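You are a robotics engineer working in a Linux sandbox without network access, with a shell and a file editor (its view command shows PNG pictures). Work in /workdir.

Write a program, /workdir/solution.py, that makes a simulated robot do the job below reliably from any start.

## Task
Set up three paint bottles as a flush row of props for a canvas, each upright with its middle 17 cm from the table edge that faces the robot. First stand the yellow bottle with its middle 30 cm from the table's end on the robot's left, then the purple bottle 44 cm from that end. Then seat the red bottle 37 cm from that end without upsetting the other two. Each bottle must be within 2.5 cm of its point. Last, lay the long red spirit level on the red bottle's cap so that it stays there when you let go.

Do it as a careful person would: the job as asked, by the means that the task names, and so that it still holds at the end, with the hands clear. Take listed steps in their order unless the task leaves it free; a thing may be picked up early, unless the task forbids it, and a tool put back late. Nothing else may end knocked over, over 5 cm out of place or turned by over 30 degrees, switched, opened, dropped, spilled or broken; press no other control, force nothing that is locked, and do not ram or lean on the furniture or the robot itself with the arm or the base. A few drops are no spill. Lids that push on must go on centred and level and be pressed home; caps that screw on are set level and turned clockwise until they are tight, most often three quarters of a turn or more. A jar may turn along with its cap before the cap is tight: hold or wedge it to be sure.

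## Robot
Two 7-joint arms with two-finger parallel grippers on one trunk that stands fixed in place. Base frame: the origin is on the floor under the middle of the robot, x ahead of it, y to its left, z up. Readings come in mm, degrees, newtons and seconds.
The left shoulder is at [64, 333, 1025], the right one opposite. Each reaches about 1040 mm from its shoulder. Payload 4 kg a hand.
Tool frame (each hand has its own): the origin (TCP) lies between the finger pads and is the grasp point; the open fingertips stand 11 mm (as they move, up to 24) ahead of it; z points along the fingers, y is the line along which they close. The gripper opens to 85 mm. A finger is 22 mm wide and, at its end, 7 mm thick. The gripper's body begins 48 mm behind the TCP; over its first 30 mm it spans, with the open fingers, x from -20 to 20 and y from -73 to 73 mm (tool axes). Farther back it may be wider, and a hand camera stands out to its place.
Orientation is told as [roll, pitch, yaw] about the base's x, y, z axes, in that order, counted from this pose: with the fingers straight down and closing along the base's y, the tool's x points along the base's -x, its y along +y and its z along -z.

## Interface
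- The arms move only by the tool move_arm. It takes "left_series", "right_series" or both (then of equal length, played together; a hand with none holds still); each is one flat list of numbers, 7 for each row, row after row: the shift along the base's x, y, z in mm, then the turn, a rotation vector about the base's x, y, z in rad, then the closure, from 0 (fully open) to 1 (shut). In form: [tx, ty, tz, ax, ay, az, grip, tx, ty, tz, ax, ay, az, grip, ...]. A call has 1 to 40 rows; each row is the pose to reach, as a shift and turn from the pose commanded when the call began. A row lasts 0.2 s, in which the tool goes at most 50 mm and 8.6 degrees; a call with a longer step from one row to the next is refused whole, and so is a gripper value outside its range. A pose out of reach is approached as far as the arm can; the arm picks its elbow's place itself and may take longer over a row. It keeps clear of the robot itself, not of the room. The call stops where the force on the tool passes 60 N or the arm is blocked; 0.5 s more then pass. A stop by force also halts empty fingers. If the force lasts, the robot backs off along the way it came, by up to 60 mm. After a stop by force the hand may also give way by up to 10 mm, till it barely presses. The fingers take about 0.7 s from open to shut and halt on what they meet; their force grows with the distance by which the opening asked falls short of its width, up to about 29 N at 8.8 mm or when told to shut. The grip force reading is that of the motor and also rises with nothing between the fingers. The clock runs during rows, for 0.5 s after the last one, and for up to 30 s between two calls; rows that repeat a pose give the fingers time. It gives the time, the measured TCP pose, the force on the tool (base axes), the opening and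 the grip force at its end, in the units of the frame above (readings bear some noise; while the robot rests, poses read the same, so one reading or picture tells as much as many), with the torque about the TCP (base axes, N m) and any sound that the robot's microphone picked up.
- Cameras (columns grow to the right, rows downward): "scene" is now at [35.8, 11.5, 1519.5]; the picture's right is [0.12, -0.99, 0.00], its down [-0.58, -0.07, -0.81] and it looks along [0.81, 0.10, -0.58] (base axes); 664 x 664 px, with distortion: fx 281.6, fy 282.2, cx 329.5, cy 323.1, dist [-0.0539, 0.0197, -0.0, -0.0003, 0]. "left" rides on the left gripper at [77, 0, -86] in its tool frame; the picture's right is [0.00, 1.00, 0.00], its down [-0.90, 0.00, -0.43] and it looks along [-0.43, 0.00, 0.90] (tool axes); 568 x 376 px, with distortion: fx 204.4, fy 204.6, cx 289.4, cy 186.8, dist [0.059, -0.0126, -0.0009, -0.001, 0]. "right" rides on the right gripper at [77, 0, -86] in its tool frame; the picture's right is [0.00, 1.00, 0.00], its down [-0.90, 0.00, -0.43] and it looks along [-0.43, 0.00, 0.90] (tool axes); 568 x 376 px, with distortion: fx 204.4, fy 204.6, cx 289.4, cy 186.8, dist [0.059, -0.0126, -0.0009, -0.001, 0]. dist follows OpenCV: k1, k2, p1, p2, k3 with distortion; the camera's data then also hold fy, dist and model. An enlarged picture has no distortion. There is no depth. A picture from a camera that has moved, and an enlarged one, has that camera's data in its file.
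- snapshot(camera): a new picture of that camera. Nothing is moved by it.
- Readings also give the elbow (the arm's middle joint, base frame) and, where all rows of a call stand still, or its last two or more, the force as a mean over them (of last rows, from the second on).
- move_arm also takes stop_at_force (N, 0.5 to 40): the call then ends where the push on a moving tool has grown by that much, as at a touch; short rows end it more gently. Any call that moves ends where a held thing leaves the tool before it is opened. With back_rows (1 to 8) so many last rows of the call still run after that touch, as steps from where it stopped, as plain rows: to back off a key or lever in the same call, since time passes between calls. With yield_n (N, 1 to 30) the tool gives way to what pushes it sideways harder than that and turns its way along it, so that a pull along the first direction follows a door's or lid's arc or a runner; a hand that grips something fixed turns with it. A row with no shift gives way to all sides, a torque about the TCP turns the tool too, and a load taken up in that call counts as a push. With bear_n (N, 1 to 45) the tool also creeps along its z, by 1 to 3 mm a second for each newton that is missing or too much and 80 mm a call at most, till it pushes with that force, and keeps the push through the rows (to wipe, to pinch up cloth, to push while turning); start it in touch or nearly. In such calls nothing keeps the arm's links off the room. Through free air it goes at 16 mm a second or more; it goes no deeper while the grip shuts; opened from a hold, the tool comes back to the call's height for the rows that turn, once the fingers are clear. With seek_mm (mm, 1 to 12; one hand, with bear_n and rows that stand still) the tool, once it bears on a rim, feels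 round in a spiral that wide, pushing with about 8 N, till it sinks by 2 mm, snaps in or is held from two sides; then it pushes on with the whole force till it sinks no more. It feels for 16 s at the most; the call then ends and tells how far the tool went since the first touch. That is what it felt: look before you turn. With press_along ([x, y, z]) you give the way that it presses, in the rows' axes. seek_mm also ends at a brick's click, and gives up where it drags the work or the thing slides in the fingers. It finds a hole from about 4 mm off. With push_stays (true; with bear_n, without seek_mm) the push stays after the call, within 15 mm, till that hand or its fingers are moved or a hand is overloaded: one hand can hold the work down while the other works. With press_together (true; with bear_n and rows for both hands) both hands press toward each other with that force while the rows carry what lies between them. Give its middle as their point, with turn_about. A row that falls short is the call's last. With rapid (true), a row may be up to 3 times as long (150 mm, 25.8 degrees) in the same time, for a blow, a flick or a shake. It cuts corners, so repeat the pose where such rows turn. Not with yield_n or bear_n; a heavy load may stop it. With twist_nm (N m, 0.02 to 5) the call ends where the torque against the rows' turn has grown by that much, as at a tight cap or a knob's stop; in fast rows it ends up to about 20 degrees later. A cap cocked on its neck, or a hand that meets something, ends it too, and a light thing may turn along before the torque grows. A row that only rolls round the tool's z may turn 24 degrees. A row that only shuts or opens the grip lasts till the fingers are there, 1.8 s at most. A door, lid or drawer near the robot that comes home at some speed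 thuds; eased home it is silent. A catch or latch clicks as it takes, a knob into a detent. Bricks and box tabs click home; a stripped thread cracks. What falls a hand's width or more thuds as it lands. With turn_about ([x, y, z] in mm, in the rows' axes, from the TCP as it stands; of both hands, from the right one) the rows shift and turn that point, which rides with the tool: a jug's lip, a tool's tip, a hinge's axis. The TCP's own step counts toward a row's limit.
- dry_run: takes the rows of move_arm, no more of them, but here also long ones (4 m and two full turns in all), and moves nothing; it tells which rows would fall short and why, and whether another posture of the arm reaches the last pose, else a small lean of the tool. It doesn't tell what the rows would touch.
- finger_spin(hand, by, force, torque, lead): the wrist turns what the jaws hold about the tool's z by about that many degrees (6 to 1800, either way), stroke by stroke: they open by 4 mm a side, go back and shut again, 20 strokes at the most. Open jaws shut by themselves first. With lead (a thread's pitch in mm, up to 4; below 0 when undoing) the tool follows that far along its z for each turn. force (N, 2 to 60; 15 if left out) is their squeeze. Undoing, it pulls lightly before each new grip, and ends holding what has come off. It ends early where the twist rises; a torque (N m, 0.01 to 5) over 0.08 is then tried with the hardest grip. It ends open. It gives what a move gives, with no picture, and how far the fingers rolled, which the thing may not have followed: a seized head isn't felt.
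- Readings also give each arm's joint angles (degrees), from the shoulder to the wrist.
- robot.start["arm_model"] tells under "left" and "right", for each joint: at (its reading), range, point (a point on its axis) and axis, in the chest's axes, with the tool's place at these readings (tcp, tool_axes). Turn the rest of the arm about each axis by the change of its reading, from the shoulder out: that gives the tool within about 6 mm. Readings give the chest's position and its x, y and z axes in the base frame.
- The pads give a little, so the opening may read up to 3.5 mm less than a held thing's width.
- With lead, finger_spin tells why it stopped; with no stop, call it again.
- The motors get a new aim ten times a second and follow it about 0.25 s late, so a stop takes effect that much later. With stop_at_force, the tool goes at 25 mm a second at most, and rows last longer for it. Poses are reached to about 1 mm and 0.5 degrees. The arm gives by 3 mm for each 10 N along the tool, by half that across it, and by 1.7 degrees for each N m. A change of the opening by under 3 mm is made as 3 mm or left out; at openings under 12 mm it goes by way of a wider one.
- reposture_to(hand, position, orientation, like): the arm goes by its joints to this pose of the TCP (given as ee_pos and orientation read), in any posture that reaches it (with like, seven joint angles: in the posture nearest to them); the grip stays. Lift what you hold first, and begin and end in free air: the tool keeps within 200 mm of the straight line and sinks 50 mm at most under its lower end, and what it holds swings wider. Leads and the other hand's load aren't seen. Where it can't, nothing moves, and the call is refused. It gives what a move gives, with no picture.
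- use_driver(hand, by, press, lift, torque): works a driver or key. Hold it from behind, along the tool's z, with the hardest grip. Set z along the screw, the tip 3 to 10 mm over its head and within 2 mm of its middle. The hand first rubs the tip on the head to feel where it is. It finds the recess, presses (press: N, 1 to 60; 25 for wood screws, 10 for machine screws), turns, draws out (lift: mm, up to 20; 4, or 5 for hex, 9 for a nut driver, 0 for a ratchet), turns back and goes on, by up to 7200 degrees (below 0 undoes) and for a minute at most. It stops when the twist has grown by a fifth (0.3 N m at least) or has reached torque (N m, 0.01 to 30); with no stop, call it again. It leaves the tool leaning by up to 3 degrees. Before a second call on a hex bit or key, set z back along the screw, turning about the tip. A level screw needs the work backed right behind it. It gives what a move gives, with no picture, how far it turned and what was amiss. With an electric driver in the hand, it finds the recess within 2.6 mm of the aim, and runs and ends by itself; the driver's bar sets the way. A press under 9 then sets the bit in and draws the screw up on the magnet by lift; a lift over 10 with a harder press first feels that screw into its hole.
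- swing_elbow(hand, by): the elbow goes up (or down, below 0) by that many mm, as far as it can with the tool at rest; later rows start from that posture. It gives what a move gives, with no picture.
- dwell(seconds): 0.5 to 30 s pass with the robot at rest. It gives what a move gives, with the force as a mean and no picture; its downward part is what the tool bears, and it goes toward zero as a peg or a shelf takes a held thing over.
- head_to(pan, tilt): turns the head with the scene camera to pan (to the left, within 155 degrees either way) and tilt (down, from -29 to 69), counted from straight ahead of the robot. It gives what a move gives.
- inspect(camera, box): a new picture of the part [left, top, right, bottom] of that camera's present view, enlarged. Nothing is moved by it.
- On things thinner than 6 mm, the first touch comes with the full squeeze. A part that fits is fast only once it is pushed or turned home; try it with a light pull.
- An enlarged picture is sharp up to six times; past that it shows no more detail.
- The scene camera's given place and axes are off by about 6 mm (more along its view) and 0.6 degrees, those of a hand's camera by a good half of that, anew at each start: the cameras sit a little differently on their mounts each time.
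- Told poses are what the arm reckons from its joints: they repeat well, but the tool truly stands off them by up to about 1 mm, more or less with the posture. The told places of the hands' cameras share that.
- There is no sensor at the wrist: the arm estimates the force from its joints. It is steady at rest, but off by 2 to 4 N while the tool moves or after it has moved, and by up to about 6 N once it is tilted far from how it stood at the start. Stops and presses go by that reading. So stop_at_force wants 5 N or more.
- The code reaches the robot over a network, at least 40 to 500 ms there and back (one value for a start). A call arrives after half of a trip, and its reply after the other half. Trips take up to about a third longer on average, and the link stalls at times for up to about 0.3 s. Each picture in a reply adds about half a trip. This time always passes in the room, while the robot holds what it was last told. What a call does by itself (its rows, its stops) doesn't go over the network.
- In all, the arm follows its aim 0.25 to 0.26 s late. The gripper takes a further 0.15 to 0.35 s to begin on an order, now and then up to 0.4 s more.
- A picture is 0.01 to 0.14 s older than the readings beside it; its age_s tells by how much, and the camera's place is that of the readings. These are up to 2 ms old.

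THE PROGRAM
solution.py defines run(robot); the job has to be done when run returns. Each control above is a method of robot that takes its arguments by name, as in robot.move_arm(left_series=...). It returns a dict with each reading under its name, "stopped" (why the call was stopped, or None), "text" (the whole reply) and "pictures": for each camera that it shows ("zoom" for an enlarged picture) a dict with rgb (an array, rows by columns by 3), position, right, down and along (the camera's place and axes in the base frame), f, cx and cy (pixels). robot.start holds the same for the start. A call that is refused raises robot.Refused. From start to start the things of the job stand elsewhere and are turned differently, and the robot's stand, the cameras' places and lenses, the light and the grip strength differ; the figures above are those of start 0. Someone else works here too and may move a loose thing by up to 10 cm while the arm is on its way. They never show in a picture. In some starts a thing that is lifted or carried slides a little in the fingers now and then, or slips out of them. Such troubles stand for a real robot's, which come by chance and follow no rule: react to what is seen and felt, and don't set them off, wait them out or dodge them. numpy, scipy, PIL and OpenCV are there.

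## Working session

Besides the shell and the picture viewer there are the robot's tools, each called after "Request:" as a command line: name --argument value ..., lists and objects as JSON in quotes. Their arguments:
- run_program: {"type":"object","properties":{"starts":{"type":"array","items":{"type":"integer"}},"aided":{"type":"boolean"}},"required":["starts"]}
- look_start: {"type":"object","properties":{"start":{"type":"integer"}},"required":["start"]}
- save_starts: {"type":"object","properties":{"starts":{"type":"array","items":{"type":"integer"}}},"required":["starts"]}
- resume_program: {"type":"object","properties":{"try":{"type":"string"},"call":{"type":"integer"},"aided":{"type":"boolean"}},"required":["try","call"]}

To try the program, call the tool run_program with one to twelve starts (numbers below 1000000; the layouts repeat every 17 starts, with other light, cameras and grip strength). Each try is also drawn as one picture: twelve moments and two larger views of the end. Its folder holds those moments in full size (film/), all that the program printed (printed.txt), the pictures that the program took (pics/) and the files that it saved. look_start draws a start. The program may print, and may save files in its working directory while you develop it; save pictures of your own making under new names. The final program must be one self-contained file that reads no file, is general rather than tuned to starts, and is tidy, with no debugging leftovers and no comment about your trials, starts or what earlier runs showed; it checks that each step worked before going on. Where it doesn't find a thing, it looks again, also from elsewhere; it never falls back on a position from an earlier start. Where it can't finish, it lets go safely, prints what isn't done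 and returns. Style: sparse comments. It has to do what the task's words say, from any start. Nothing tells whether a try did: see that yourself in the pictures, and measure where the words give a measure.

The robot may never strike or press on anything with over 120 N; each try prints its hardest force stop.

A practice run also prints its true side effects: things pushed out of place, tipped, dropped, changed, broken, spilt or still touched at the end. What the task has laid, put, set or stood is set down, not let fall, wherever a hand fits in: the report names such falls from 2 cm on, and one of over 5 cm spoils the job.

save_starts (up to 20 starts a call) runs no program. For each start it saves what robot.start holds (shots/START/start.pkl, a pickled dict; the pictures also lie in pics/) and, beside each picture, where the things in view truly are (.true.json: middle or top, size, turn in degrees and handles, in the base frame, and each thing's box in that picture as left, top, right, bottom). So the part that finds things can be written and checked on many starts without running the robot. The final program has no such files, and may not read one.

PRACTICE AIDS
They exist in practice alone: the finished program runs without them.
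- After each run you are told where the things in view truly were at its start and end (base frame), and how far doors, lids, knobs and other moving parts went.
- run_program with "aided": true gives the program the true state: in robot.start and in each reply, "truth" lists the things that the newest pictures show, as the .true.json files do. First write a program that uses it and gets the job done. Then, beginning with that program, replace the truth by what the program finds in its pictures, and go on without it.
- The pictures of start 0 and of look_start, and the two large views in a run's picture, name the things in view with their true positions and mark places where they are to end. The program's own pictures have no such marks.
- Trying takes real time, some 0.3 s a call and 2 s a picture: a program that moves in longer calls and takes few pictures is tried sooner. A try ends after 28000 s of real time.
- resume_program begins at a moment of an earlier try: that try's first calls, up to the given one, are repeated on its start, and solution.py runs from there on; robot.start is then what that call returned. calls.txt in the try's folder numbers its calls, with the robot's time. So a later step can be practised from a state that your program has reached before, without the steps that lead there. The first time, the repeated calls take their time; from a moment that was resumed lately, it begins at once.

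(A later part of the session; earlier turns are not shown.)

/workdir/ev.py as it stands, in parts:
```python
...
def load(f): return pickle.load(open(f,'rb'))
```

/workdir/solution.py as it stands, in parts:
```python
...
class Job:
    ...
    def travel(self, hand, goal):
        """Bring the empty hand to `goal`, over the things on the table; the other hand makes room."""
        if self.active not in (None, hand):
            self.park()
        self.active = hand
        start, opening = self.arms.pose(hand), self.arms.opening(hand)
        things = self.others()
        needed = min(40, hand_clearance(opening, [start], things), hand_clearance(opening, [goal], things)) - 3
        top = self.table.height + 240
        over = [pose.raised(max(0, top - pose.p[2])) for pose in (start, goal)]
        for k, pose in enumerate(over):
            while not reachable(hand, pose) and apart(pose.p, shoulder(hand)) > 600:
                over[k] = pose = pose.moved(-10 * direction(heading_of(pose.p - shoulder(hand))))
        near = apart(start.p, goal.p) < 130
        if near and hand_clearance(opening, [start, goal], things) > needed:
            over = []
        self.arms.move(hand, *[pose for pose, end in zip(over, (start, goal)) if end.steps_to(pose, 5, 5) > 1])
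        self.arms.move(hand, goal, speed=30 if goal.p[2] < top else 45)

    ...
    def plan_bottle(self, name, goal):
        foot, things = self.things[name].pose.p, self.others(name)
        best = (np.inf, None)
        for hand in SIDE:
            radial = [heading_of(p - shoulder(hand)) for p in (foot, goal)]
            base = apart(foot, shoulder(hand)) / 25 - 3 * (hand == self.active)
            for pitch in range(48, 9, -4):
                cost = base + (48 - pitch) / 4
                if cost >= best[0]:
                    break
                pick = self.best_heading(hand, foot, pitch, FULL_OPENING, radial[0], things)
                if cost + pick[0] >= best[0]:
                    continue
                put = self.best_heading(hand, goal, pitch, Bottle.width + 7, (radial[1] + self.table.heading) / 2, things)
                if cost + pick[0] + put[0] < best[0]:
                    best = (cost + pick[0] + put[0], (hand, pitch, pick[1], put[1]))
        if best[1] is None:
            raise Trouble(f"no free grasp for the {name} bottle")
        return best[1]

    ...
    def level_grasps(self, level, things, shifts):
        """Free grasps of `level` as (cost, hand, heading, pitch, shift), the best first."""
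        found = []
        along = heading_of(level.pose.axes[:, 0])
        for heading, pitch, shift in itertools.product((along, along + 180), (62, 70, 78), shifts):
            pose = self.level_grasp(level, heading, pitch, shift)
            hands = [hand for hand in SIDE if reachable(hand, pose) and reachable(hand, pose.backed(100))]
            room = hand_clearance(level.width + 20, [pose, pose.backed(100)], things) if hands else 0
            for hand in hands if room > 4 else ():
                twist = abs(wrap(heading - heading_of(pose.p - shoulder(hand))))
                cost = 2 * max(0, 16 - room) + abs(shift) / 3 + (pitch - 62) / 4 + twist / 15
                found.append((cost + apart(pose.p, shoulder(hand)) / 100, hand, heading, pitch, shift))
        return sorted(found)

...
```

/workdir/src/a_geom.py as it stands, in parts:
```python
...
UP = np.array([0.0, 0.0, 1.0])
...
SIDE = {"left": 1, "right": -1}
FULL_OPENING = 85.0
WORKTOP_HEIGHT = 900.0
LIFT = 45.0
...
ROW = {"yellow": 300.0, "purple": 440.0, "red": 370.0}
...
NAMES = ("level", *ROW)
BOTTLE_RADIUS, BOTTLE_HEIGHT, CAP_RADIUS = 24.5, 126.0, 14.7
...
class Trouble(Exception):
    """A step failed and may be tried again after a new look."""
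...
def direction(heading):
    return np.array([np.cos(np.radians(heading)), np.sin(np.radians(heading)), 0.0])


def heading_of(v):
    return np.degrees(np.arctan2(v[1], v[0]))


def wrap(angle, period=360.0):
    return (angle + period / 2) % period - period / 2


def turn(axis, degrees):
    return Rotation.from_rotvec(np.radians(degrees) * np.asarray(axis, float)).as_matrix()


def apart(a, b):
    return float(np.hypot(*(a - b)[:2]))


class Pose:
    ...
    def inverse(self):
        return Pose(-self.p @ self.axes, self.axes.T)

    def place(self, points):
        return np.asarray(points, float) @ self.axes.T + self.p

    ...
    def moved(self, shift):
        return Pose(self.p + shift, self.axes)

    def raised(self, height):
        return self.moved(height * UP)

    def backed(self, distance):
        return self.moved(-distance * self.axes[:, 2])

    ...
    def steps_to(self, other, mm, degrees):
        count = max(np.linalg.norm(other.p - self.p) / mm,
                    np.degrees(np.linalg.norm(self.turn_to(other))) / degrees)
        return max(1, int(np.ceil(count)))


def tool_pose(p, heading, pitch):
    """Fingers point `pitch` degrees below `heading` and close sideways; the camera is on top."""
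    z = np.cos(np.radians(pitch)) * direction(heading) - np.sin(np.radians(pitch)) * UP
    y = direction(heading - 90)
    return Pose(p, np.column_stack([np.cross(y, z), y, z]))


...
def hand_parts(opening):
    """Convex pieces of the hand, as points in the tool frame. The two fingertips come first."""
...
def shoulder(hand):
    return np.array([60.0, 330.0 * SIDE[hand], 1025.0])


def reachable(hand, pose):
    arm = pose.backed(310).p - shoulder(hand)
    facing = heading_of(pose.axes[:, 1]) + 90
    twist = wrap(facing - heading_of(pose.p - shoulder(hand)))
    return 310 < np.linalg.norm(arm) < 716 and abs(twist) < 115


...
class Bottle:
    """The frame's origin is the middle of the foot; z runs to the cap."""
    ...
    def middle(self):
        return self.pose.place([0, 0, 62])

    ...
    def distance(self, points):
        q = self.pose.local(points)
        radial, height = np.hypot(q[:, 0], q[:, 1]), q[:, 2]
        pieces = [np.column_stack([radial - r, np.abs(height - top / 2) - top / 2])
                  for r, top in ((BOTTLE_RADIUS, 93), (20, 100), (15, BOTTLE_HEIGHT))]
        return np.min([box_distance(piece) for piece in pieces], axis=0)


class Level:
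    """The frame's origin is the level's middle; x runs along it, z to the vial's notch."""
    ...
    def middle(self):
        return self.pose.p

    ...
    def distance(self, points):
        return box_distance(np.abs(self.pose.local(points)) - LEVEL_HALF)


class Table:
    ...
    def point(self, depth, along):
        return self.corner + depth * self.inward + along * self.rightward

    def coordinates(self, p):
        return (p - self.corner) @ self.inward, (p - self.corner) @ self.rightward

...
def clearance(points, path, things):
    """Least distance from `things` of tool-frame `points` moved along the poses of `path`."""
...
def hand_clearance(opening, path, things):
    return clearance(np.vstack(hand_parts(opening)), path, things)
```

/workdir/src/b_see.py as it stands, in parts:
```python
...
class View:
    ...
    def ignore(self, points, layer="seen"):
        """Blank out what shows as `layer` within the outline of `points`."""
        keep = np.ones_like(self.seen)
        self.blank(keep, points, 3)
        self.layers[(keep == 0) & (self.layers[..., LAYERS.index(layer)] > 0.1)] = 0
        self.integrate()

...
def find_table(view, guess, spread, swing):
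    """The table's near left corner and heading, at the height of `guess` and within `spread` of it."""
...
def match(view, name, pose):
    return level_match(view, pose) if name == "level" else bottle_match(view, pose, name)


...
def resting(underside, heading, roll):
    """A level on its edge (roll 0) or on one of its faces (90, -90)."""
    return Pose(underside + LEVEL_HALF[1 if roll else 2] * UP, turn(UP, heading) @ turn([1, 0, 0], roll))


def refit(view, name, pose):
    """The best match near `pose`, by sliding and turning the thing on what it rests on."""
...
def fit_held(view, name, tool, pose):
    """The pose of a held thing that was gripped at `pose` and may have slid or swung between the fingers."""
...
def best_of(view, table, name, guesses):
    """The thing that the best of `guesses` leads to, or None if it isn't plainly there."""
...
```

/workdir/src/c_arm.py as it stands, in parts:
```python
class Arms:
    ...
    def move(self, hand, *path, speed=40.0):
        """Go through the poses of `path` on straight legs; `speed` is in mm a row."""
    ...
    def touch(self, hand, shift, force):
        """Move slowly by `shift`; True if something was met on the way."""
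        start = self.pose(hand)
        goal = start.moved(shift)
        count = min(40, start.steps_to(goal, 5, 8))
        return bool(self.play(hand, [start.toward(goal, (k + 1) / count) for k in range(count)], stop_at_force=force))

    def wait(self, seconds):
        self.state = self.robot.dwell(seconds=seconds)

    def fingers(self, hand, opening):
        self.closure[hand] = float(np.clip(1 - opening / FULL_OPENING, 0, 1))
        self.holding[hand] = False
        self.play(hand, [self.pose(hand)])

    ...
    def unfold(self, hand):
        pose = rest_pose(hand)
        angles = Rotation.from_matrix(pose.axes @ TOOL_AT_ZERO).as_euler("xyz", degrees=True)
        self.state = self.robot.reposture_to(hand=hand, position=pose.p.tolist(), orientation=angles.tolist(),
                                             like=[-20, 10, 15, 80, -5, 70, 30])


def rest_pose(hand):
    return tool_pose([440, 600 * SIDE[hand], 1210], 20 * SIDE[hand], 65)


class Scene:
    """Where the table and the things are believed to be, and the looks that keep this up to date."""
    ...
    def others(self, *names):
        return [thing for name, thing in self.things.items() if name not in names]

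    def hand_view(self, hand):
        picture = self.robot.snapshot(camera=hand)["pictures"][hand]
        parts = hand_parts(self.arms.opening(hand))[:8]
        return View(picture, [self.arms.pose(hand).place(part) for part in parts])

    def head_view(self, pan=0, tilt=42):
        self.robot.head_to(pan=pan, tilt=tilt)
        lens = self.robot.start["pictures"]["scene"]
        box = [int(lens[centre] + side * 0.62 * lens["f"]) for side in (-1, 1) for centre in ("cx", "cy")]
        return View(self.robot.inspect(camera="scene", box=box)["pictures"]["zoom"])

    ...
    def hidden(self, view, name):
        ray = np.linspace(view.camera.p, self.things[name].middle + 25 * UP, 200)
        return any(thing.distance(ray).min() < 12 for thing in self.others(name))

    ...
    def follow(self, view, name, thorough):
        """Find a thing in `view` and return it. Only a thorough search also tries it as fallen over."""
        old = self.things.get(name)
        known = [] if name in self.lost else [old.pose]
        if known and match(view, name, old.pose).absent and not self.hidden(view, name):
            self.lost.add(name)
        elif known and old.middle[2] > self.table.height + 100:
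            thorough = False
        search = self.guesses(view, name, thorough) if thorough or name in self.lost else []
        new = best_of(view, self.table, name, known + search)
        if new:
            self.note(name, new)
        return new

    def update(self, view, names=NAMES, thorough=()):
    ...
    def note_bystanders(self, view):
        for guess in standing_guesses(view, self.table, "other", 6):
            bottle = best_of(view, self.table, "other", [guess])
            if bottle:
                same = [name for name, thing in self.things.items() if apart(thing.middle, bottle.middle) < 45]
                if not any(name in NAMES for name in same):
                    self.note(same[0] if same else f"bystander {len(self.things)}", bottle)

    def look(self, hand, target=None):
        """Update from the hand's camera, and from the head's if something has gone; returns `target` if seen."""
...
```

```bash
cd /workdir && python - <<'EOF'
s=open('src/c_arm.py').read()
s=s.replace('''        if known and match(view, name, old.pose).absent and not self.hidden(view, name):
            self.lost.add(name)
''','''        if known and self.hidden(view, name):
            thorough = False
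        elif known and match(view, name, old.pose).absent:
            self.lost.add(name)
''')
open('src/c_arm.py','w').write(s)
EOF
cat > src/d_job.py <<'EOF'


def bottle_grasp(foot, heading, pitch, height):
    return tool_pose(foot + height * UP - 6 * direction(heading), heading, pitch)


def best_bottle_grasp(hand, foot, pitch, height, opening, wish, things):
    """The cost and pose of the best grasp of a bottle at `foot`, from about the heading `wish`."""
    best = (np.inf, None)
    for off in sorted(range(-70, 71, 7), key=abs):
        pose = bottle_grasp(foot, wish + off, pitch, height)
        if abs(off) / 7 < best[0] and all(reachable(hand, p) for p in (pose, pose.raised(60), pose.backed(95))):
            room = hand_clearance(opening, [pose, pose.backed(95)], things)
            cost = abs(off) / 7 + 2 * max(0, 18 - room)
            if room > 2 and cost < best[0]:
                best = (cost, pose)
    return best


def level_grasp(level, heading, pitch, shift):
    return tool_pose(level.underside + shift * direction(heading) + (35 if level.upright else 27) * UP, heading, pitch)


def level_grasps(level, things, shifts):
    """Free grasps of `level` as (cost, hand, heading, pitch, shift), the best first."""
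    found = []
    for heading, pitch, shift in itertools.product((level.heading, level.heading + 180), (62, 70, 78), shifts):
        pose = level_grasp(level, heading, pitch, shift)
        hands = [hand for hand in SIDE if reachable(hand, pose) and reachable(hand, pose.backed(100))]
        room = hand_clearance(level.width + 22, [pose, pose.backed(100)], things) if hands else 0
        for hand in hands if room > 4 else ():
            twist = abs(wrap(heading - heading_of(pose.p - shoulder(hand))))
            cost = 2 * max(0, 16 - room) + abs(shift) / 3 + (pitch - 62) / 4 + twist / 15
            found.append((cost + apart(pose.p, shoulder(hand)) / 100, hand, heading, pitch, shift))
    return sorted(found)


def level_at(level, underside, heading):
    return Level(resting(underside, heading, 0 if level.upright else 90))


# `grip` is the thing's pose in the tool frame, `first_seen` the same as the hand's camera had it at the start.
Load = collections.namedtuple("Load", "name origin grip first_seen")


class Job:
    def __init__(self, robot):
        self.robot, self.arms = robot, Arms(robot)
        self.scene = Scene(robot, self.arms)
        self.things, self.others = self.scene.things, self.scene.others
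        self.hand, self.load, self.level_shifts = None, None, 0

    @property
    def table(self):
        return self.scene.table

    @property
    def tool(self):
        return self.arms.pose(self.hand)

    # Looking round

    def lookout(self, hand, depth, along):
        self.travel(hand, tool_pose(self.table.point(depth, along) + 300 * UP, self.table.heading, 65))
        return self.scene.hand_view(hand)

    def measure_table(self):
        for pan, tilt in ((0, 42), (15, 48), (-10, 36)):
            view = self.scene.head_view(pan, tilt)
            self.scene.table = find_table(view, Table([500, 370, WORKTOP_HEIGHT], 0), 220, 20)
            if self.table:
                break
        else:
            raise Trouble("the table's corner can't be seen")
        views = [self.lookout("left", 15, along) for along in (150, 480)]
        near, far = (find_table(view, self.table, 70, 5) for view in views)
        if near is None:
            self.scene.table = None
            raise Trouble("the table's corner can't be measured")
        if far:
            # The two views agree on the table's end only at the right height; a small mismatch is camera error.
            slopes = [near.coordinates(view.camera.p)[1] / (view.camera.p[2] - near.height) for view in views]
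            rise = near.coordinates(far.corner)[1] / (slopes[0] - slopes[1])
            rise -= np.clip(rise, -20, 20)
            near = find_table(views[0], Table(near.corner + rise * UP, near.heading), 70, 2) or near
        self.scene.table = near
        for view in views:
            self.scene.update(view)
            self.scene.note_bystanders(view)

    def overview(self):
        """Find everything anew: from the head with the arms aside, then from elsewhere."""
        self.park()
        view = self.scene.head_view()
        self.scene.update(view, thorough=NAMES)
        self.scene.note_bystanders(view)
        for pan, tilt in ((-25, 45), (20, 48), (0, 30)):
            if self.scene.lost:
                self.scene.update(self.scene.head_view(pan, tilt), list(self.scene.lost), NAMES)
        for hand, depth, along in (("left", 100, 200), ("left", 200, 370), ("right", 200, 480), ("right", 100, 700)):
            if self.scene.lost:
                self.scene.update(self.lookout(hand, depth, along), list(self.scene.lost), NAMES)

    # Moving the hands

    def travel(self, hand, goal):
        """Bring the empty hand to `goal`, over the things on the table; the other hand makes room."""
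        if self.hand != hand:
            self.park()
        self.hand = hand
        start, opening, things = self.tool, self.arms.opening(hand), self.others()
        needed = min(40, *(hand_clearance(opening, [pose], things) for pose in (start, goal))) - 3
        top = self.table.height + 240
        if apart(start.p, goal.p) > 130 or hand_clearance(opening, [start, goal], things) < needed:
            for end in (start, goal):
                over = end.raised(max(0, top - end.p[2]))
                while not reachable(hand, over) and apart(over.p, shoulder(hand)) > 600:
                    over = over.moved(-10 * direction(heading_of(over.p - shoulder(hand))))
                if end.steps_to(over, 5, 5) > 1:
                    self.arms.move(hand, over)
        self.arms.move(hand, goal, speed=30 if goal.p[2] < top else 45)

    def park(self):
        if self.hand:
            self.travel(self.hand, rest_pose(self.hand))
        self.hand = None

    def approach(self, hand, name, grasp, opening):
        """Close in on a thing while watching it. `grasp(thing)` is the tool's pose; False if things have moved."""
        self.travel(hand, grasp(self.things[name]).backed(95))
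        for back, leeway in ((55, 25), (0, 8)):
            before = self.things[name]
            seen = self.scene.look(hand, name)
            if seen is None:
                self.scene.lost.add(name)
                raise Trouble(f"the {name} isn't where it was")
            self.things[name], pose = seen, grasp(seen)
            if (grasp(before).steps_to(pose, leeway, leeway) > 1 or seen.upright != before.upright
                    or hand_clearance(opening, [self.tool, pose], self.others(name)) < 1):
                self.arms.move(hand, self.tool.backed(40 - 40 * bool(back)), speed=20)
                return False
            if back:
                self.arms.fingers(hand, opening)
            self.arms.move(hand, pose.backed(back), speed=15)
        return True

    def take(self, name):
        thing = self.things[name]
        self.arms.grip(self.hand, thing.width)
        grip = self.tool.inverse() @ thing.pose
        grip.p[1] -= (self.tool.inverse().place(thing.middle))[1]
        seen = fit_held(self.scene.hand_view(self.hand), name, self.tool, self.tool @ grip)
        self.load = Load(name, self.tool, grip, self.tool.inverse() @ seen)

    def see_load(self):
        """The held thing's present pose, how far it has slid in the fingers, and the view that shows it."""
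        name, _, grip, first_seen = self.load
        tool, view = self.tool, self.scene.hand_view(self.hand)
        pose = fit_held(view, name, tool, tool @ grip) @ first_seen.inverse() @ grip
        thing = self.things[name]
        view.ignore(pose.place(thing.surface))
        self.scene.update(view, [other for other in NAMES if other != name])
        return pose, np.linalg.norm(pose.place(thing.mark) - (tool @ grip).place(thing.mark)), view

    def check_load(self):
        pose, slide, _ = self.see_load()
        if slide > 13 or (self.load.name == "level" and abs(pose.axes[2, 0]) > 0.08):
            raise Trouble(f"the {self.load.name} slid in the fingers")

    def load_clearance(self, path):
        surface = self.load.grip.place(self.things[self.load.name].surface)
        points = np.vstack(hand_parts(self.arms.opening(self.hand)) + [surface])
        return clearance(points, path, self.others(self.load.name))

    def carry(self, end, lifts):
        """Take the load to above the tool pose `end`, no higher than is needed."""
        self.arms.move(self.hand, self.load.origin.raised(lifts[0]), speed=20)
        self.check_load()
        routes = []
        detours = [[]] + [[100 * direction(self.table.heading + a)] for a in (0, 180, 40, -40)]
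        for lift, detour in itertools.product(lifts, detours):
            over = end.raised(lift)
            first = self.tool.raised(max(0, over.p[2] - self.tool.p[2]))
            path = [first] + [over.moved(offset) for offset in detour] + [over]
            if all(reachable(self.hand, pose) for pose in path):
                room, ends = self.load_clearance(path), min(self.load_clearance([pose]) for pose in (first, over))
                routes.append((room if room > 14 else room + min(room - ends + 3, 0), path))
                if room > 14:
                    break
        room, path = max(routes, key=lambda route: route[0], default=(0, None))
        if room < 4:
            raise Trouble(f"no free way to carry the {self.load.name}")
        if path[0].p[2] > self.tool.p[2] + 10:
            self.arms.move(self.hand, path[0], speed=25)
            self.check_load()
        self.arms.move(self.hand, *path[1:], speed=25)

    def set_down(self, height):
        """Lower the load until it bears; the tool is expected at `height` then. False if it doesn't."""
        for attempt, force in enumerate((6.0, 7.0, 8.0, 9.0)):
            before = self.tool.p[2]
            if not self.arms.touch(self.hand, (height - 14 - before) * UP, force):
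                return False
            early = self.tool.p[2] - height
            if early < 4 or (attempt and before - self.tool.p[2] < 2):
                return early < 14 or early < self.see_load()[1] + 12
        return False

    def let_go(self):
        name, pose = self.load.name, self.tool
        thing, things = self.things[name], self.others(name)
        self.arms.fingers(self.hand, thing.width + 7)
        self.things[name], self.load = type(thing)(pose @ self.load.grip, 3.0), None
        way_out = [pose, pose.backed(95)]
        for extra in (24, 16):
            if hand_clearance(thing.width + extra, way_out, things) > 8:
                self.arms.fingers(self.hand, min(FULL_OPENING, thing.width + extra))
                break
        self.arms.move(self.hand, way_out[-1], speed=15)

    def put(self, end, rest):
        """Set the load down with the tool at `end`, where it comes to lie at the pose `rest`, and check that."""
        name = self.load.name
        if not self.set_down(end.p[2]):
            raise Trouble(f"the {name} doesn't come to rest as it should")
        self.let_go()
        self.things[name].pose = rest
        self.arms.wait(1.0)
        if self.scene.look(self.hand, name) is None:
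            self.scene.lost.add(name)

    def put_back(self):
        """Set the load down where there is room: right below, or else where it was taken."""
        origin = self.load.origin
        below = self.tool.raised(origin.p[2] - self.tool.p[2])
        if self.load_clearance([self.tool, below]) > 2 and self.set_down(origin.p[2]):
            return
        above = self.tool.raised(30)
        self.arms.move(self.hand, above, origin.raised(above.p[2] - origin.p[2]), speed=25)
        self.set_down(origin.p[2])

    def free_hand(self):
        """After trouble: set down what is still held and open the fingers."""
        self.arms.wait(1.0)
        if self.load:
            name = self.load.name
            try:
                if self.arms.opening(self.hand) > 10:
                    self.put_back()
                    self.let_go()
            except (Trouble, self.robot.Refused) as trouble:
                print("While setting down:", trouble)
            self.scene.lost.add(name)
        if self.hand and self.arms.closure[self.hand] == 1 and self.arms.opening(self.hand) > 10:
            self.arms.fingers(self.hand, self.arms.opening(self.hand) + 16)
        self.load, self.arms.holding = None, dict.fromkeys(SIDE, False)

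    # Bottles

    def plan_bottle(self, name, goal, things):
        """The hand and the grasp poses with which to take a standing bottle to `goal`."""
        foot, best = self.things[name].pose.p, (np.inf, None)
        for hand, pitch, height in itertools.product(SIDE, range(44, 9, -4), (68, 76, 84)):
            cost = apart(foot, shoulder(hand)) / 25 - 3 * (hand == self.hand) + (44 - pitch) / 4 + (height - 68) / 4
            if cost >= best[0]:
                continue
            radial = [heading_of(p - shoulder(hand)) for p in (foot, goal)]
            pick = best_bottle_grasp(hand, foot, pitch, height, FULL_OPENING, radial[0], things)
            if cost + pick[0] >= best[0]:
                continue
            wish = self.table.heading + 7 * round((radial[1] - self.table.heading) / 14)
            put = best_bottle_grasp(hand, goal, pitch, height, Bottle.width + 7, wish, things)
            if cost + pick[0] + put[0] < best[0]:
                best = (cost + pick[0] + put[0], (hand, pick[1], put[1]))
        roomy = all(thing.distance(Pose(goal).place(Bottle.surface)).min() > 8 for thing in things)
        return best[1] if roomy else None

    def move_bottle(self, name, goal, plan):
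        hand, pick, end = plan
        planned = self.things[name].pose.p
        if self.approach(hand, name, lambda bottle: pick.moved((bottle.pose.p - planned) * [1, 1, 0]), FULL_OPENING):
            self.take(name)
            self.carry(end, (LIFT, 70, 100, 145))
            self.check_load()
            self.put(end, Pose(goal))

    def move_aside(self, name):
        spots = [self.table.point(*at) for at in itertools.product((170, 290), (180, 290, 450, 560, 640))]
        row = [Bottle(Pose(self.table.goal(colour))) for colour in ROW]
        for spot in sorted(spots, key=lambda p: apart(p, self.things[name].middle)):
            if all(thing.distance(spot[None] + 30 * UP)[0] > 80 for thing in self.others() + row):
                plan = self.plan_bottle(name, spot, self.others(name))
                if plan:
                    return self.move_bottle(name, spot, plan)
        raise Trouble(f"no room to put the {name} bottle aside")

    def stand_bottle(self, name):
        """Take a bottle to its place in the row, or first move what is in the way."""
        if not self.things[name].upright:
            raise Trouble("lying")
        goal = self.table.goal(name)
        plan = self.plan_bottle(name, goal, self.others(name))
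        if plan:
            return self.move_bottle(name, goal, plan)
        for other in NAMES:
            if other != name and self.plan_bottle(name, goal, self.others(name, other)):
                return self.shift_level() if other == "level" else self.move_aside(other)
        raise Trouble(f"no free grasp for the {name} bottle")

    # Level

    def take_level(self, hand, heading, pitch, shift):
        def grasp(level):
            return level_grasp(level, heading + wrap(level.heading - heading, 180), pitch, shift)
        if self.approach(hand, "level", grasp, self.things["level"].width + 22):
            self.take("level")
        return self.load is not None

    def shift_level(self):
        """Lay the level along the table's front edge, clear of the row."""
        level, things = self.things["level"], self.others("level")
        row = [Bottle(Pose(self.table.goal(name))) for name in ROW]
        _, along = self.table.coordinates(level.middle)
        places = list(itertools.product((np.clip(along, 250, 600), 370, 280, 480), (55, 40)))
        grasps = level_grasps(level, things, (0, 20, -20, 40, -40, 70, -70, 110, -110, 150, -150))
        for (_, hand, heading, pitch, shift), (along, depth) in itertools.product(grasps[:6], places):
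            put = heading + wrap(self.table.heading + 90 - heading, 180)
            new = level_at(level, self.table.point(depth, along), put)
            end = level_grasp(new, put, pitch, shift)
            if (reachable(hand, end) and clearance(new.surface, [new.pose], things + row) > 25
                    and hand_clearance(level.width + 22, [end, end.backed(100)], things) > 10):
                if self.take_level(hand, heading, pitch, shift):
                    self.carry(end, (15, 171) if abs(shift) < 50 else (2,))
                    self.put(end, end @ self.load.grip)
                    self.level_shifts += 1
                return
        raise Trouble("the level can't be moved out of the way")

    def plan_balance(self, cap, things):
        level = self.things["level"]
        for cost, hand, heading, pitch, shift in level_grasps(level, things, (0, 12, -12, 24, -24, 36, -36)):
            for off in (0, 10, 20, 30, 40):
                put = self.table.heading - SIDE[hand] * off
                end = level_grasp(level_at(level, cap, put), put, pitch, shift)
                lifted = level_grasp(level, heading, pitch, shift).raised(BOTTLE_HEIGHT + LIFT)
                if all(reachable(hand, pose) for pose in (end.raised(LIFT), end.backed(100), lifted)):
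                    return cost, (hand, heading, pitch, shift, put)
        return np.inf, None

    def aim_level(self):
        """The tool pose that has the level's middle on the red cap, from one picture of both."""
        pose, slide, _ = self.see_load()
        tilt = np.degrees(np.arcsin(pose.axes[2, 0])) * np.sign(pose.axes[:, 0] @ self.tool.axes[:, 2])
        if abs(tilt) > 4:
            self.arms.move(self.hand, Pose(self.tool.p, turn(self.tool.axes[:, 1], -tilt) @ self.tool.axes), speed=12)
            pose, slide, _ = self.see_load()
        if slide < 8 and abs(tilt) <= 4:
            pose = self.tool @ self.load.grip
        view = self.scene.hand_view(self.hand)
        level = Level(refit(view, "level", pose))
        seen = match(view, "level", level.pose).plain
        view.ignore(level.pose.place(level.surface))
        red = best_of(view, self.table, "red", [self.things["red"].pose])
        if not seen or red is None or self.scene.lost or apart(red.middle, self.things["red"].middle) > 15:
            raise Trouble("the level and the red cap aren't both where they should be")
        shift = red.pose.place(red.mark) - level.underside
        return self.tool.moved(shift), resting(self.things["red"].pose.place(red.mark), level.heading, 0).axes, level

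    def balance_level(self):
        cap = self.things["red"].pose.place(Bottle.mark)
        _, plan = self.plan_balance(cap, self.others("level"))
        if plan is None:
            return self.shift_level()
        hand, heading, pitch, shift, put = plan
        if not self.take_level(hand, heading, pitch, shift):
            return
        beside = cap - 45 * direction(put) + 50 * SIDE[hand] * direction(put + 90)
        self.carry(level_grasp(level_at(self.things["level"], beside, put), put, pitch, shift), (LIFT,))
        end, _, level = self.aim_level()
        rest = level.pose.moved(end.p - self.tool.p)
        self.arms.move(hand, end.raised(self.tool.p[2] - end.p[2]), speed=15)
        self.put(end, rest)

    # The order of work

    def is_placed(self, name, tolerance):
        bottle = self.things[name]
        return name not in self.scene.lost and bottle.upright and apart(bottle.middle, self.table.goal(name)) < tolerance

    def level_is_up(self):
        return "level" not in self.scene.lost and self.things["level"].middle[2] > self.table.height + 100

    def undone(self):
        if not self.table or any(name not in self.things for name in NAMES):
            return [*ROW, "level"]
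        tolerance = 20 if self.level_is_up() else 12
        return [name for name in ROW if not self.is_placed(name, tolerance)] + ["level"] * (not self.level_is_up())

    def level_hinders(self):
        """Whether the level lies on the row's place, or would be hard to take once the row stands."""
        row, level = [Bottle(Pose(self.table.goal(name))) for name in ROW], self.things["level"]
        if clearance(level.surface, [level.pose], row) < 15:
            return True
        cap = self.table.goal("red") + Bottle.mark
        return self.level_shifts < 2 and self.plan_balance(cap, row + self.others(*NAMES))[0] > 45

    def step(self):
        """Do the next thing that is due; True once all is done and seen to hold with the hands clear."""
        if not self.table:
            self.measure_table()
            self.overview()
        elif self.scene.lost:
            self.overview()
        if self.scene.lost:
            raise Trouble("not found: " + ", ".join(sorted(self.scene.lost)))
        due = self.undone()
        if not due:
            self.overview()
            return not self.undone()
        if due[0] == "level":
            self.balance_level()
        elif self.level_is_up() or self.level_hinders():
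            self.shift_level()
        else:
            self.stand_bottle(due[0])
        return False

    def do(self):
        for hand in SIDE:
            self.arms.unfold(hand)
        troubles = 0
        for _ in range(40):
            try:
                if self.step():
                    return
            except (Trouble, self.robot.Refused) as trouble:
                print("Trouble:", trouble)
                self.free_hand()
                troubles += 1
                if troubles > 12:
                    break
        try:
            self.park()
        except (Trouble, self.robot.Refused) as trouble:
            print("Trouble:", trouble)


def run(robot):
    job = Job(robot)
    job.do()
    undone = job.undone()
    print("Not done: " + ", ".join(undone) if undone else "The three bottles stand and the level lies on the red cap.")
EOF
cat > src/z_dev.py <<'EOF'


import pickle,time as _time
LOG=None
def log(*a):
    global LOG
    LOG=LOG or open('log.txt','w'); print(*a,file=LOG,flush=True)
TN={'yellow paint bottle':'yellow','violet paint bottle':'purple','red paint bottle':'red','spirit level':'level'}
class Spy:
    def __init__(s,robot): s.r=robot; s.start=robot.start; s.Refused=robot.Refused; s.n=0; s.last={}; s.truth=robot.start.get('truth'); s.job=None
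    def __getattr__(s,k):
        f=getattr(s.r,k)
        def g(**kw):
            r=f(**kw); s.n+=1; s.truth=r.get('truth')
            if 'clock' in r and k not in('snapshot','inspect','head_to'):
                h=kw.get('hand') or ('right' if 'right_series' in kw else 'left' if 'left_series' in kw else s.job.hand or 'left')
                log(s.n,k,h,r['clock'],r[h+'_ee_pos'],r[h+'_orientation'],'w',r[h+'_gripper_width'],'F',r[h+'_ft_force'],(r['stopped'] or '')[:80],[l for l in r['text'].split('\n') if 'sound' in l or 'short' in l or 'heard' in l] or '')
            for t in s.truth or []:
                if t['name'] in TN:
                    v=(t['centre'],t['yaw'],t['tilt'])
                    if s.last.get(t['name'])!=v: log('      T',TN[t['name']],*v)
                    s.last[t['name']]=v
            if k in('snapshot','inspect'):
                cam='zoom' if k=='inspect' else kw['camera']; j=s.job; h=cam if cam in SIDE else 'left'
                log(s.n,k,cam)
                pickle.dump(dict(tag='',cam=cam,pic=r['pictures'][cam],truth=r.get('truth'),last=dict(s.last),tool=(j.arms.pose(h).p,j.arms.pose(h).axes),opening=j.arms.opening(h),table=None if j.table is None else (j.table.corner,j.table.heading),things={n:(type(t).__name__,t.pose.p,t.pose.axes,t.doubt) for n,t in j.things.items()},lost=set(j.scene.lost),load=j.load and j.load.name),open(f'v{s.n:03d}.pkl','wb'))
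            return r
        return g
def _r(v): return np.round(v,1).tolist()
def _wrap(cls,name,after=None):
    f=getattr(cls,name)
    def g(s,*a,**k):
        if after is None: log('>>',name,[x for x in a if isinstance(x,(str,int,float))])
        r=f(s,*a,**k)
        if after: after(s,r,*a)
        return r
    setattr(cls,name,g)
for _n in ('overview','stand_bottle','move_aside','shift_level','balance_level','put_back','free_hand','take','carry','put'): _wrap(Job,_n)
def _f(s,r,view,name,th):
    if r or name in s.lost or th: log('      see',name,'thorough' if th else '',(_r(r.middle),'up' if r.upright else 'LYING',round(r.doubt)) if r else None,'LOST' if name in s.lost else '','belief',_r(s.things[name].middle) if name in s.things else None)
_wrap(Scene,'follow',_f)
_wrap(Job,'see_load',lambda s,r:log('      load slide %.1f'%r[1],'mid',_r(type(s.things[s.load.name])(r[0]).middle)))
_wrap(Job,'measure_table',lambda s,r:(log('TABLE',_r(s.table.corner),round(s.table.heading,2),{n:_r(t.middle) for n,t in s.things.items()})))
_wrap(Job,'aim_level',lambda s,r:log('      aim level',_r(r[2].middle),'end',_r(r[0].p)))
_print=print
def print(*a,**k):
    _print(*a,**k)
    if not k: log('PRINT',*a)
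_Job=Job
def Job(robot):
    spy=Spy(robot); spy.job=_Job(spy); return spy.job
EOF
cat > build.sh <<'EOF'
cd /workdir; cat src/a_geom.py src/b_see.py src/c_arm.py src/d_job.py $1 > solution.py; python -c "import ast;ast.parse(open('solution.py').read())"; python -m pyflakes solution.py 2>/dev/null | head
EOF
sh build.sh src/z_dev.py; wc -l solution.py
```

```text
1173 solution.py
```

Request:
run_program --starts '[0,3]' --aided true

```text
start 0: the program ran to its end; ended at 795 s after 408 calls; force stops 0; side effects: bottle red tipped; bottle violet tipped; picture: runs/007_start0/film.png
truly, at the start (base frame, mm): yellow paint bottle middle [754.0, 270.0, 961.0], turned -90.0 degrees; island front edge top [655.0, -310.0, 900.0], turned -90.0 degrees; violet paint bottle middle [709.0, -87.0, 961.0], turned -67.0 degrees; red paint bottle middle [927.0, -4.0, 961.0], turned 61.0 degrees; spirit level middle [592.0, 114.0, 926.0], turned 99.0 degrees; lid middle [927.0, -4.0, 1018.0], turned 61.0 degrees; lid middle [709.0, -87.0, 1018.0], turned -67.0 degrees
truly, at the end (base frame, mm): yellow paint bottle middle [700.0, 156.0, 961.0], turned -70.0 degrees; island front edge top [655.0, -310.0, 900.0], turned -90.0 degrees; violet paint bottle middle [711.0, -121.0, 924.0], turned 5.0 degrees; red paint bottle middle [673.0, -13.0, 924.0], turned 159.0 degrees; spirit level middle [682.0, 114.0, 926.0], turned -174.0 degrees; lid middle [653.0, -66.0, 924.0], turned 159.0 degrees
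truly, parts that move: left island drawer slides from 0 (shut) to 400 (open) mm: 0 at the start, 0 to 0 on the way, 0 at the end
Trouble: the arm can't reach a pose
While setting down: the arm can't reach a pose
Trouble: the arm can't reach a pose
Trouble: the fingers closed to 22.0 mm, not on 52.0 mm
Trouble: no free way to carry the level
Trouble: no free way to carry the level
Trouble: no free way to carry the level
Trouble: no free way to carry the level
Trouble: no free way to carry the level
Trouble: no free way to carry the level
Trouble: no free way to carry the level
Trouble: no free way to carry the level
Trouble: no free way to carry the level
Trouble: no free way to carry the level
Not done: yellow, purple, red, level

start 3: the program ran to its end; ended at 268 s after 120 calls; force stops 0; side effects: none; picture: runs/007_start3/film.png
truly, at the start (base frame, mm): yellow paint bottle middle [700.0, 192.0, 961.0], turned -90.0 degrees; violet paint bottle middle [649.0, -238.0, 961.0], turned 44.0 degrees; red paint bottle middle [865.0, 17.0, 961.0], turned 150.0 degrees; spirit level middle [585.0, 127.0, 926.0], turned -76.0 degrees; lid middle [865.0, 17.0, 1018.0], turned 150.0 degrees; lid middle [649.0, -238.0, 1018.0], turned 44.0 degrees
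truly, at the end (base frame, mm): yellow paint bottle middle [699.0, 73.0, 961.0], turned -86.0 degrees; island front edge top [655.0, -360.0, 900.0], turned -90.0 degrees; violet paint bottle middle [699.0, -76.0, 961.0], turned 48.0 degrees; red paint bottle middle [699.0, -2.0, 961.0], turned -169.0 degrees; spirit level middle [696.0, -2.0, 1052.0], turned -1.0 degrees; lid middle [699.0, -2.0, 1018.0], turned -169.0 degrees
truly, parts that move: left island drawer slides from 0 (shut) to 400 (open) mm: 0 at the start, 0 to 0 on the way, 0 at the end
The three bottles stand and the level lies on the red cap.
```

```bash
cd /workdir && grep -n "" runs/007_start0/log.txt | cut -c1-170 | sed -n '1,14p'; grep -n "PRINT\|>>" runs/007_start0/log.txt | head -50
```

```text
1:1 reposture_to left 7.2 [440.2, 600.2, 1210.4] [0.0, 25.0, -160.2] w 85.3 F [0.9, -1.1, 0.7]  
2:      T yellow [754.0, 270.0, 961.0] -90.0 0
3:      T purple [709.0, -87.0, 961.0] -67.0 0
4:      T red [927.0, -4.0, 961.0] 61.0 0
5:      T level [592.0, 114.0, 926.0] 99.0 0
6:2 reposture_to right 14.2 [439.4, -599.7, 1210.6] [0.1, 24.9, 160.2] w 85.3 F [-0.7, 1.5, -2.5]  
7:4 inspect zoom
8:5 move_arm left 19.2 [530.7, 262.6, 1199.5] [-0.2, 24.8, 179.6] w 85.3 F [1.8, -2.0, 0.0]  
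9:6 snapshot left
10:7 move_arm left 22.6 [527.4, -67.1, 1199.9] [0.3, 25.1, 179.5] w 85.3 F [0.5, 0.4, -0.2]  
11:8 snapshot left
12:      see level  ([597.5, 113.5, 926.0], 'up', 7)  belief [597.5, 113.5, 926.0]
13:      see yellow  ([758.5, 271.4, 962.0], 'up', 7)  belief [758.5, 271.4, 962.0]
14:      see purple  ([715.9, -86.2, 962.0], 'up', 8)  belief [715.9, -86.2, 962.0]
21:>> overview []
28:>> stand_bottle ['yellow']
38:>> take ['yellow']
42:>> carry []
52:>> put []
63:>> stand_bottle ['purple']
78:>> take ['purple']
82:>> carry []
93:>> put []
105:>> stand_bottle ['yellow']
121:>> take ['yellow']
125:>> carry []
135:>> put []
147:>> stand_bottle ['red']
159:>> take ['red']
163:>> carry []
178:>> put []
189:>> balance_level []
203:>> take ['level']
207:>> carry []
237:PRINT Trouble: the arm can't reach a pose
238:>> free_hand []
240:>> put_back []
249:PRINT While setting down: the arm can't reach a pose
255:>> overview []
263:PRINT Trouble: the arm can't reach a pose
264:>> free_hand []
266:>> overview []
275:>> shift_level []
281:>> shift_level []
295:>> shift_level []
306:>> take ['level']
309:PRINT Trouble: the fingers closed to 22.0 mm, not on 52.0 mm
310:>> free_hand []
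313:>> shift_level []
319:>> shift_level []
330:>> take ['level']
334:>> carry []
340:PRINT Trouble: no free way to carry the level
341:>> free_hand []
344:>> put_back []
350:>> overview []
358:>> shift_level []
366:>> shift_level []
380:>> take ['level']
384:>> carry []
390:PRINT Trouble: no free way to carry the level
391:>> free_hand []
394:>> put_back []
400:>> overview []
```

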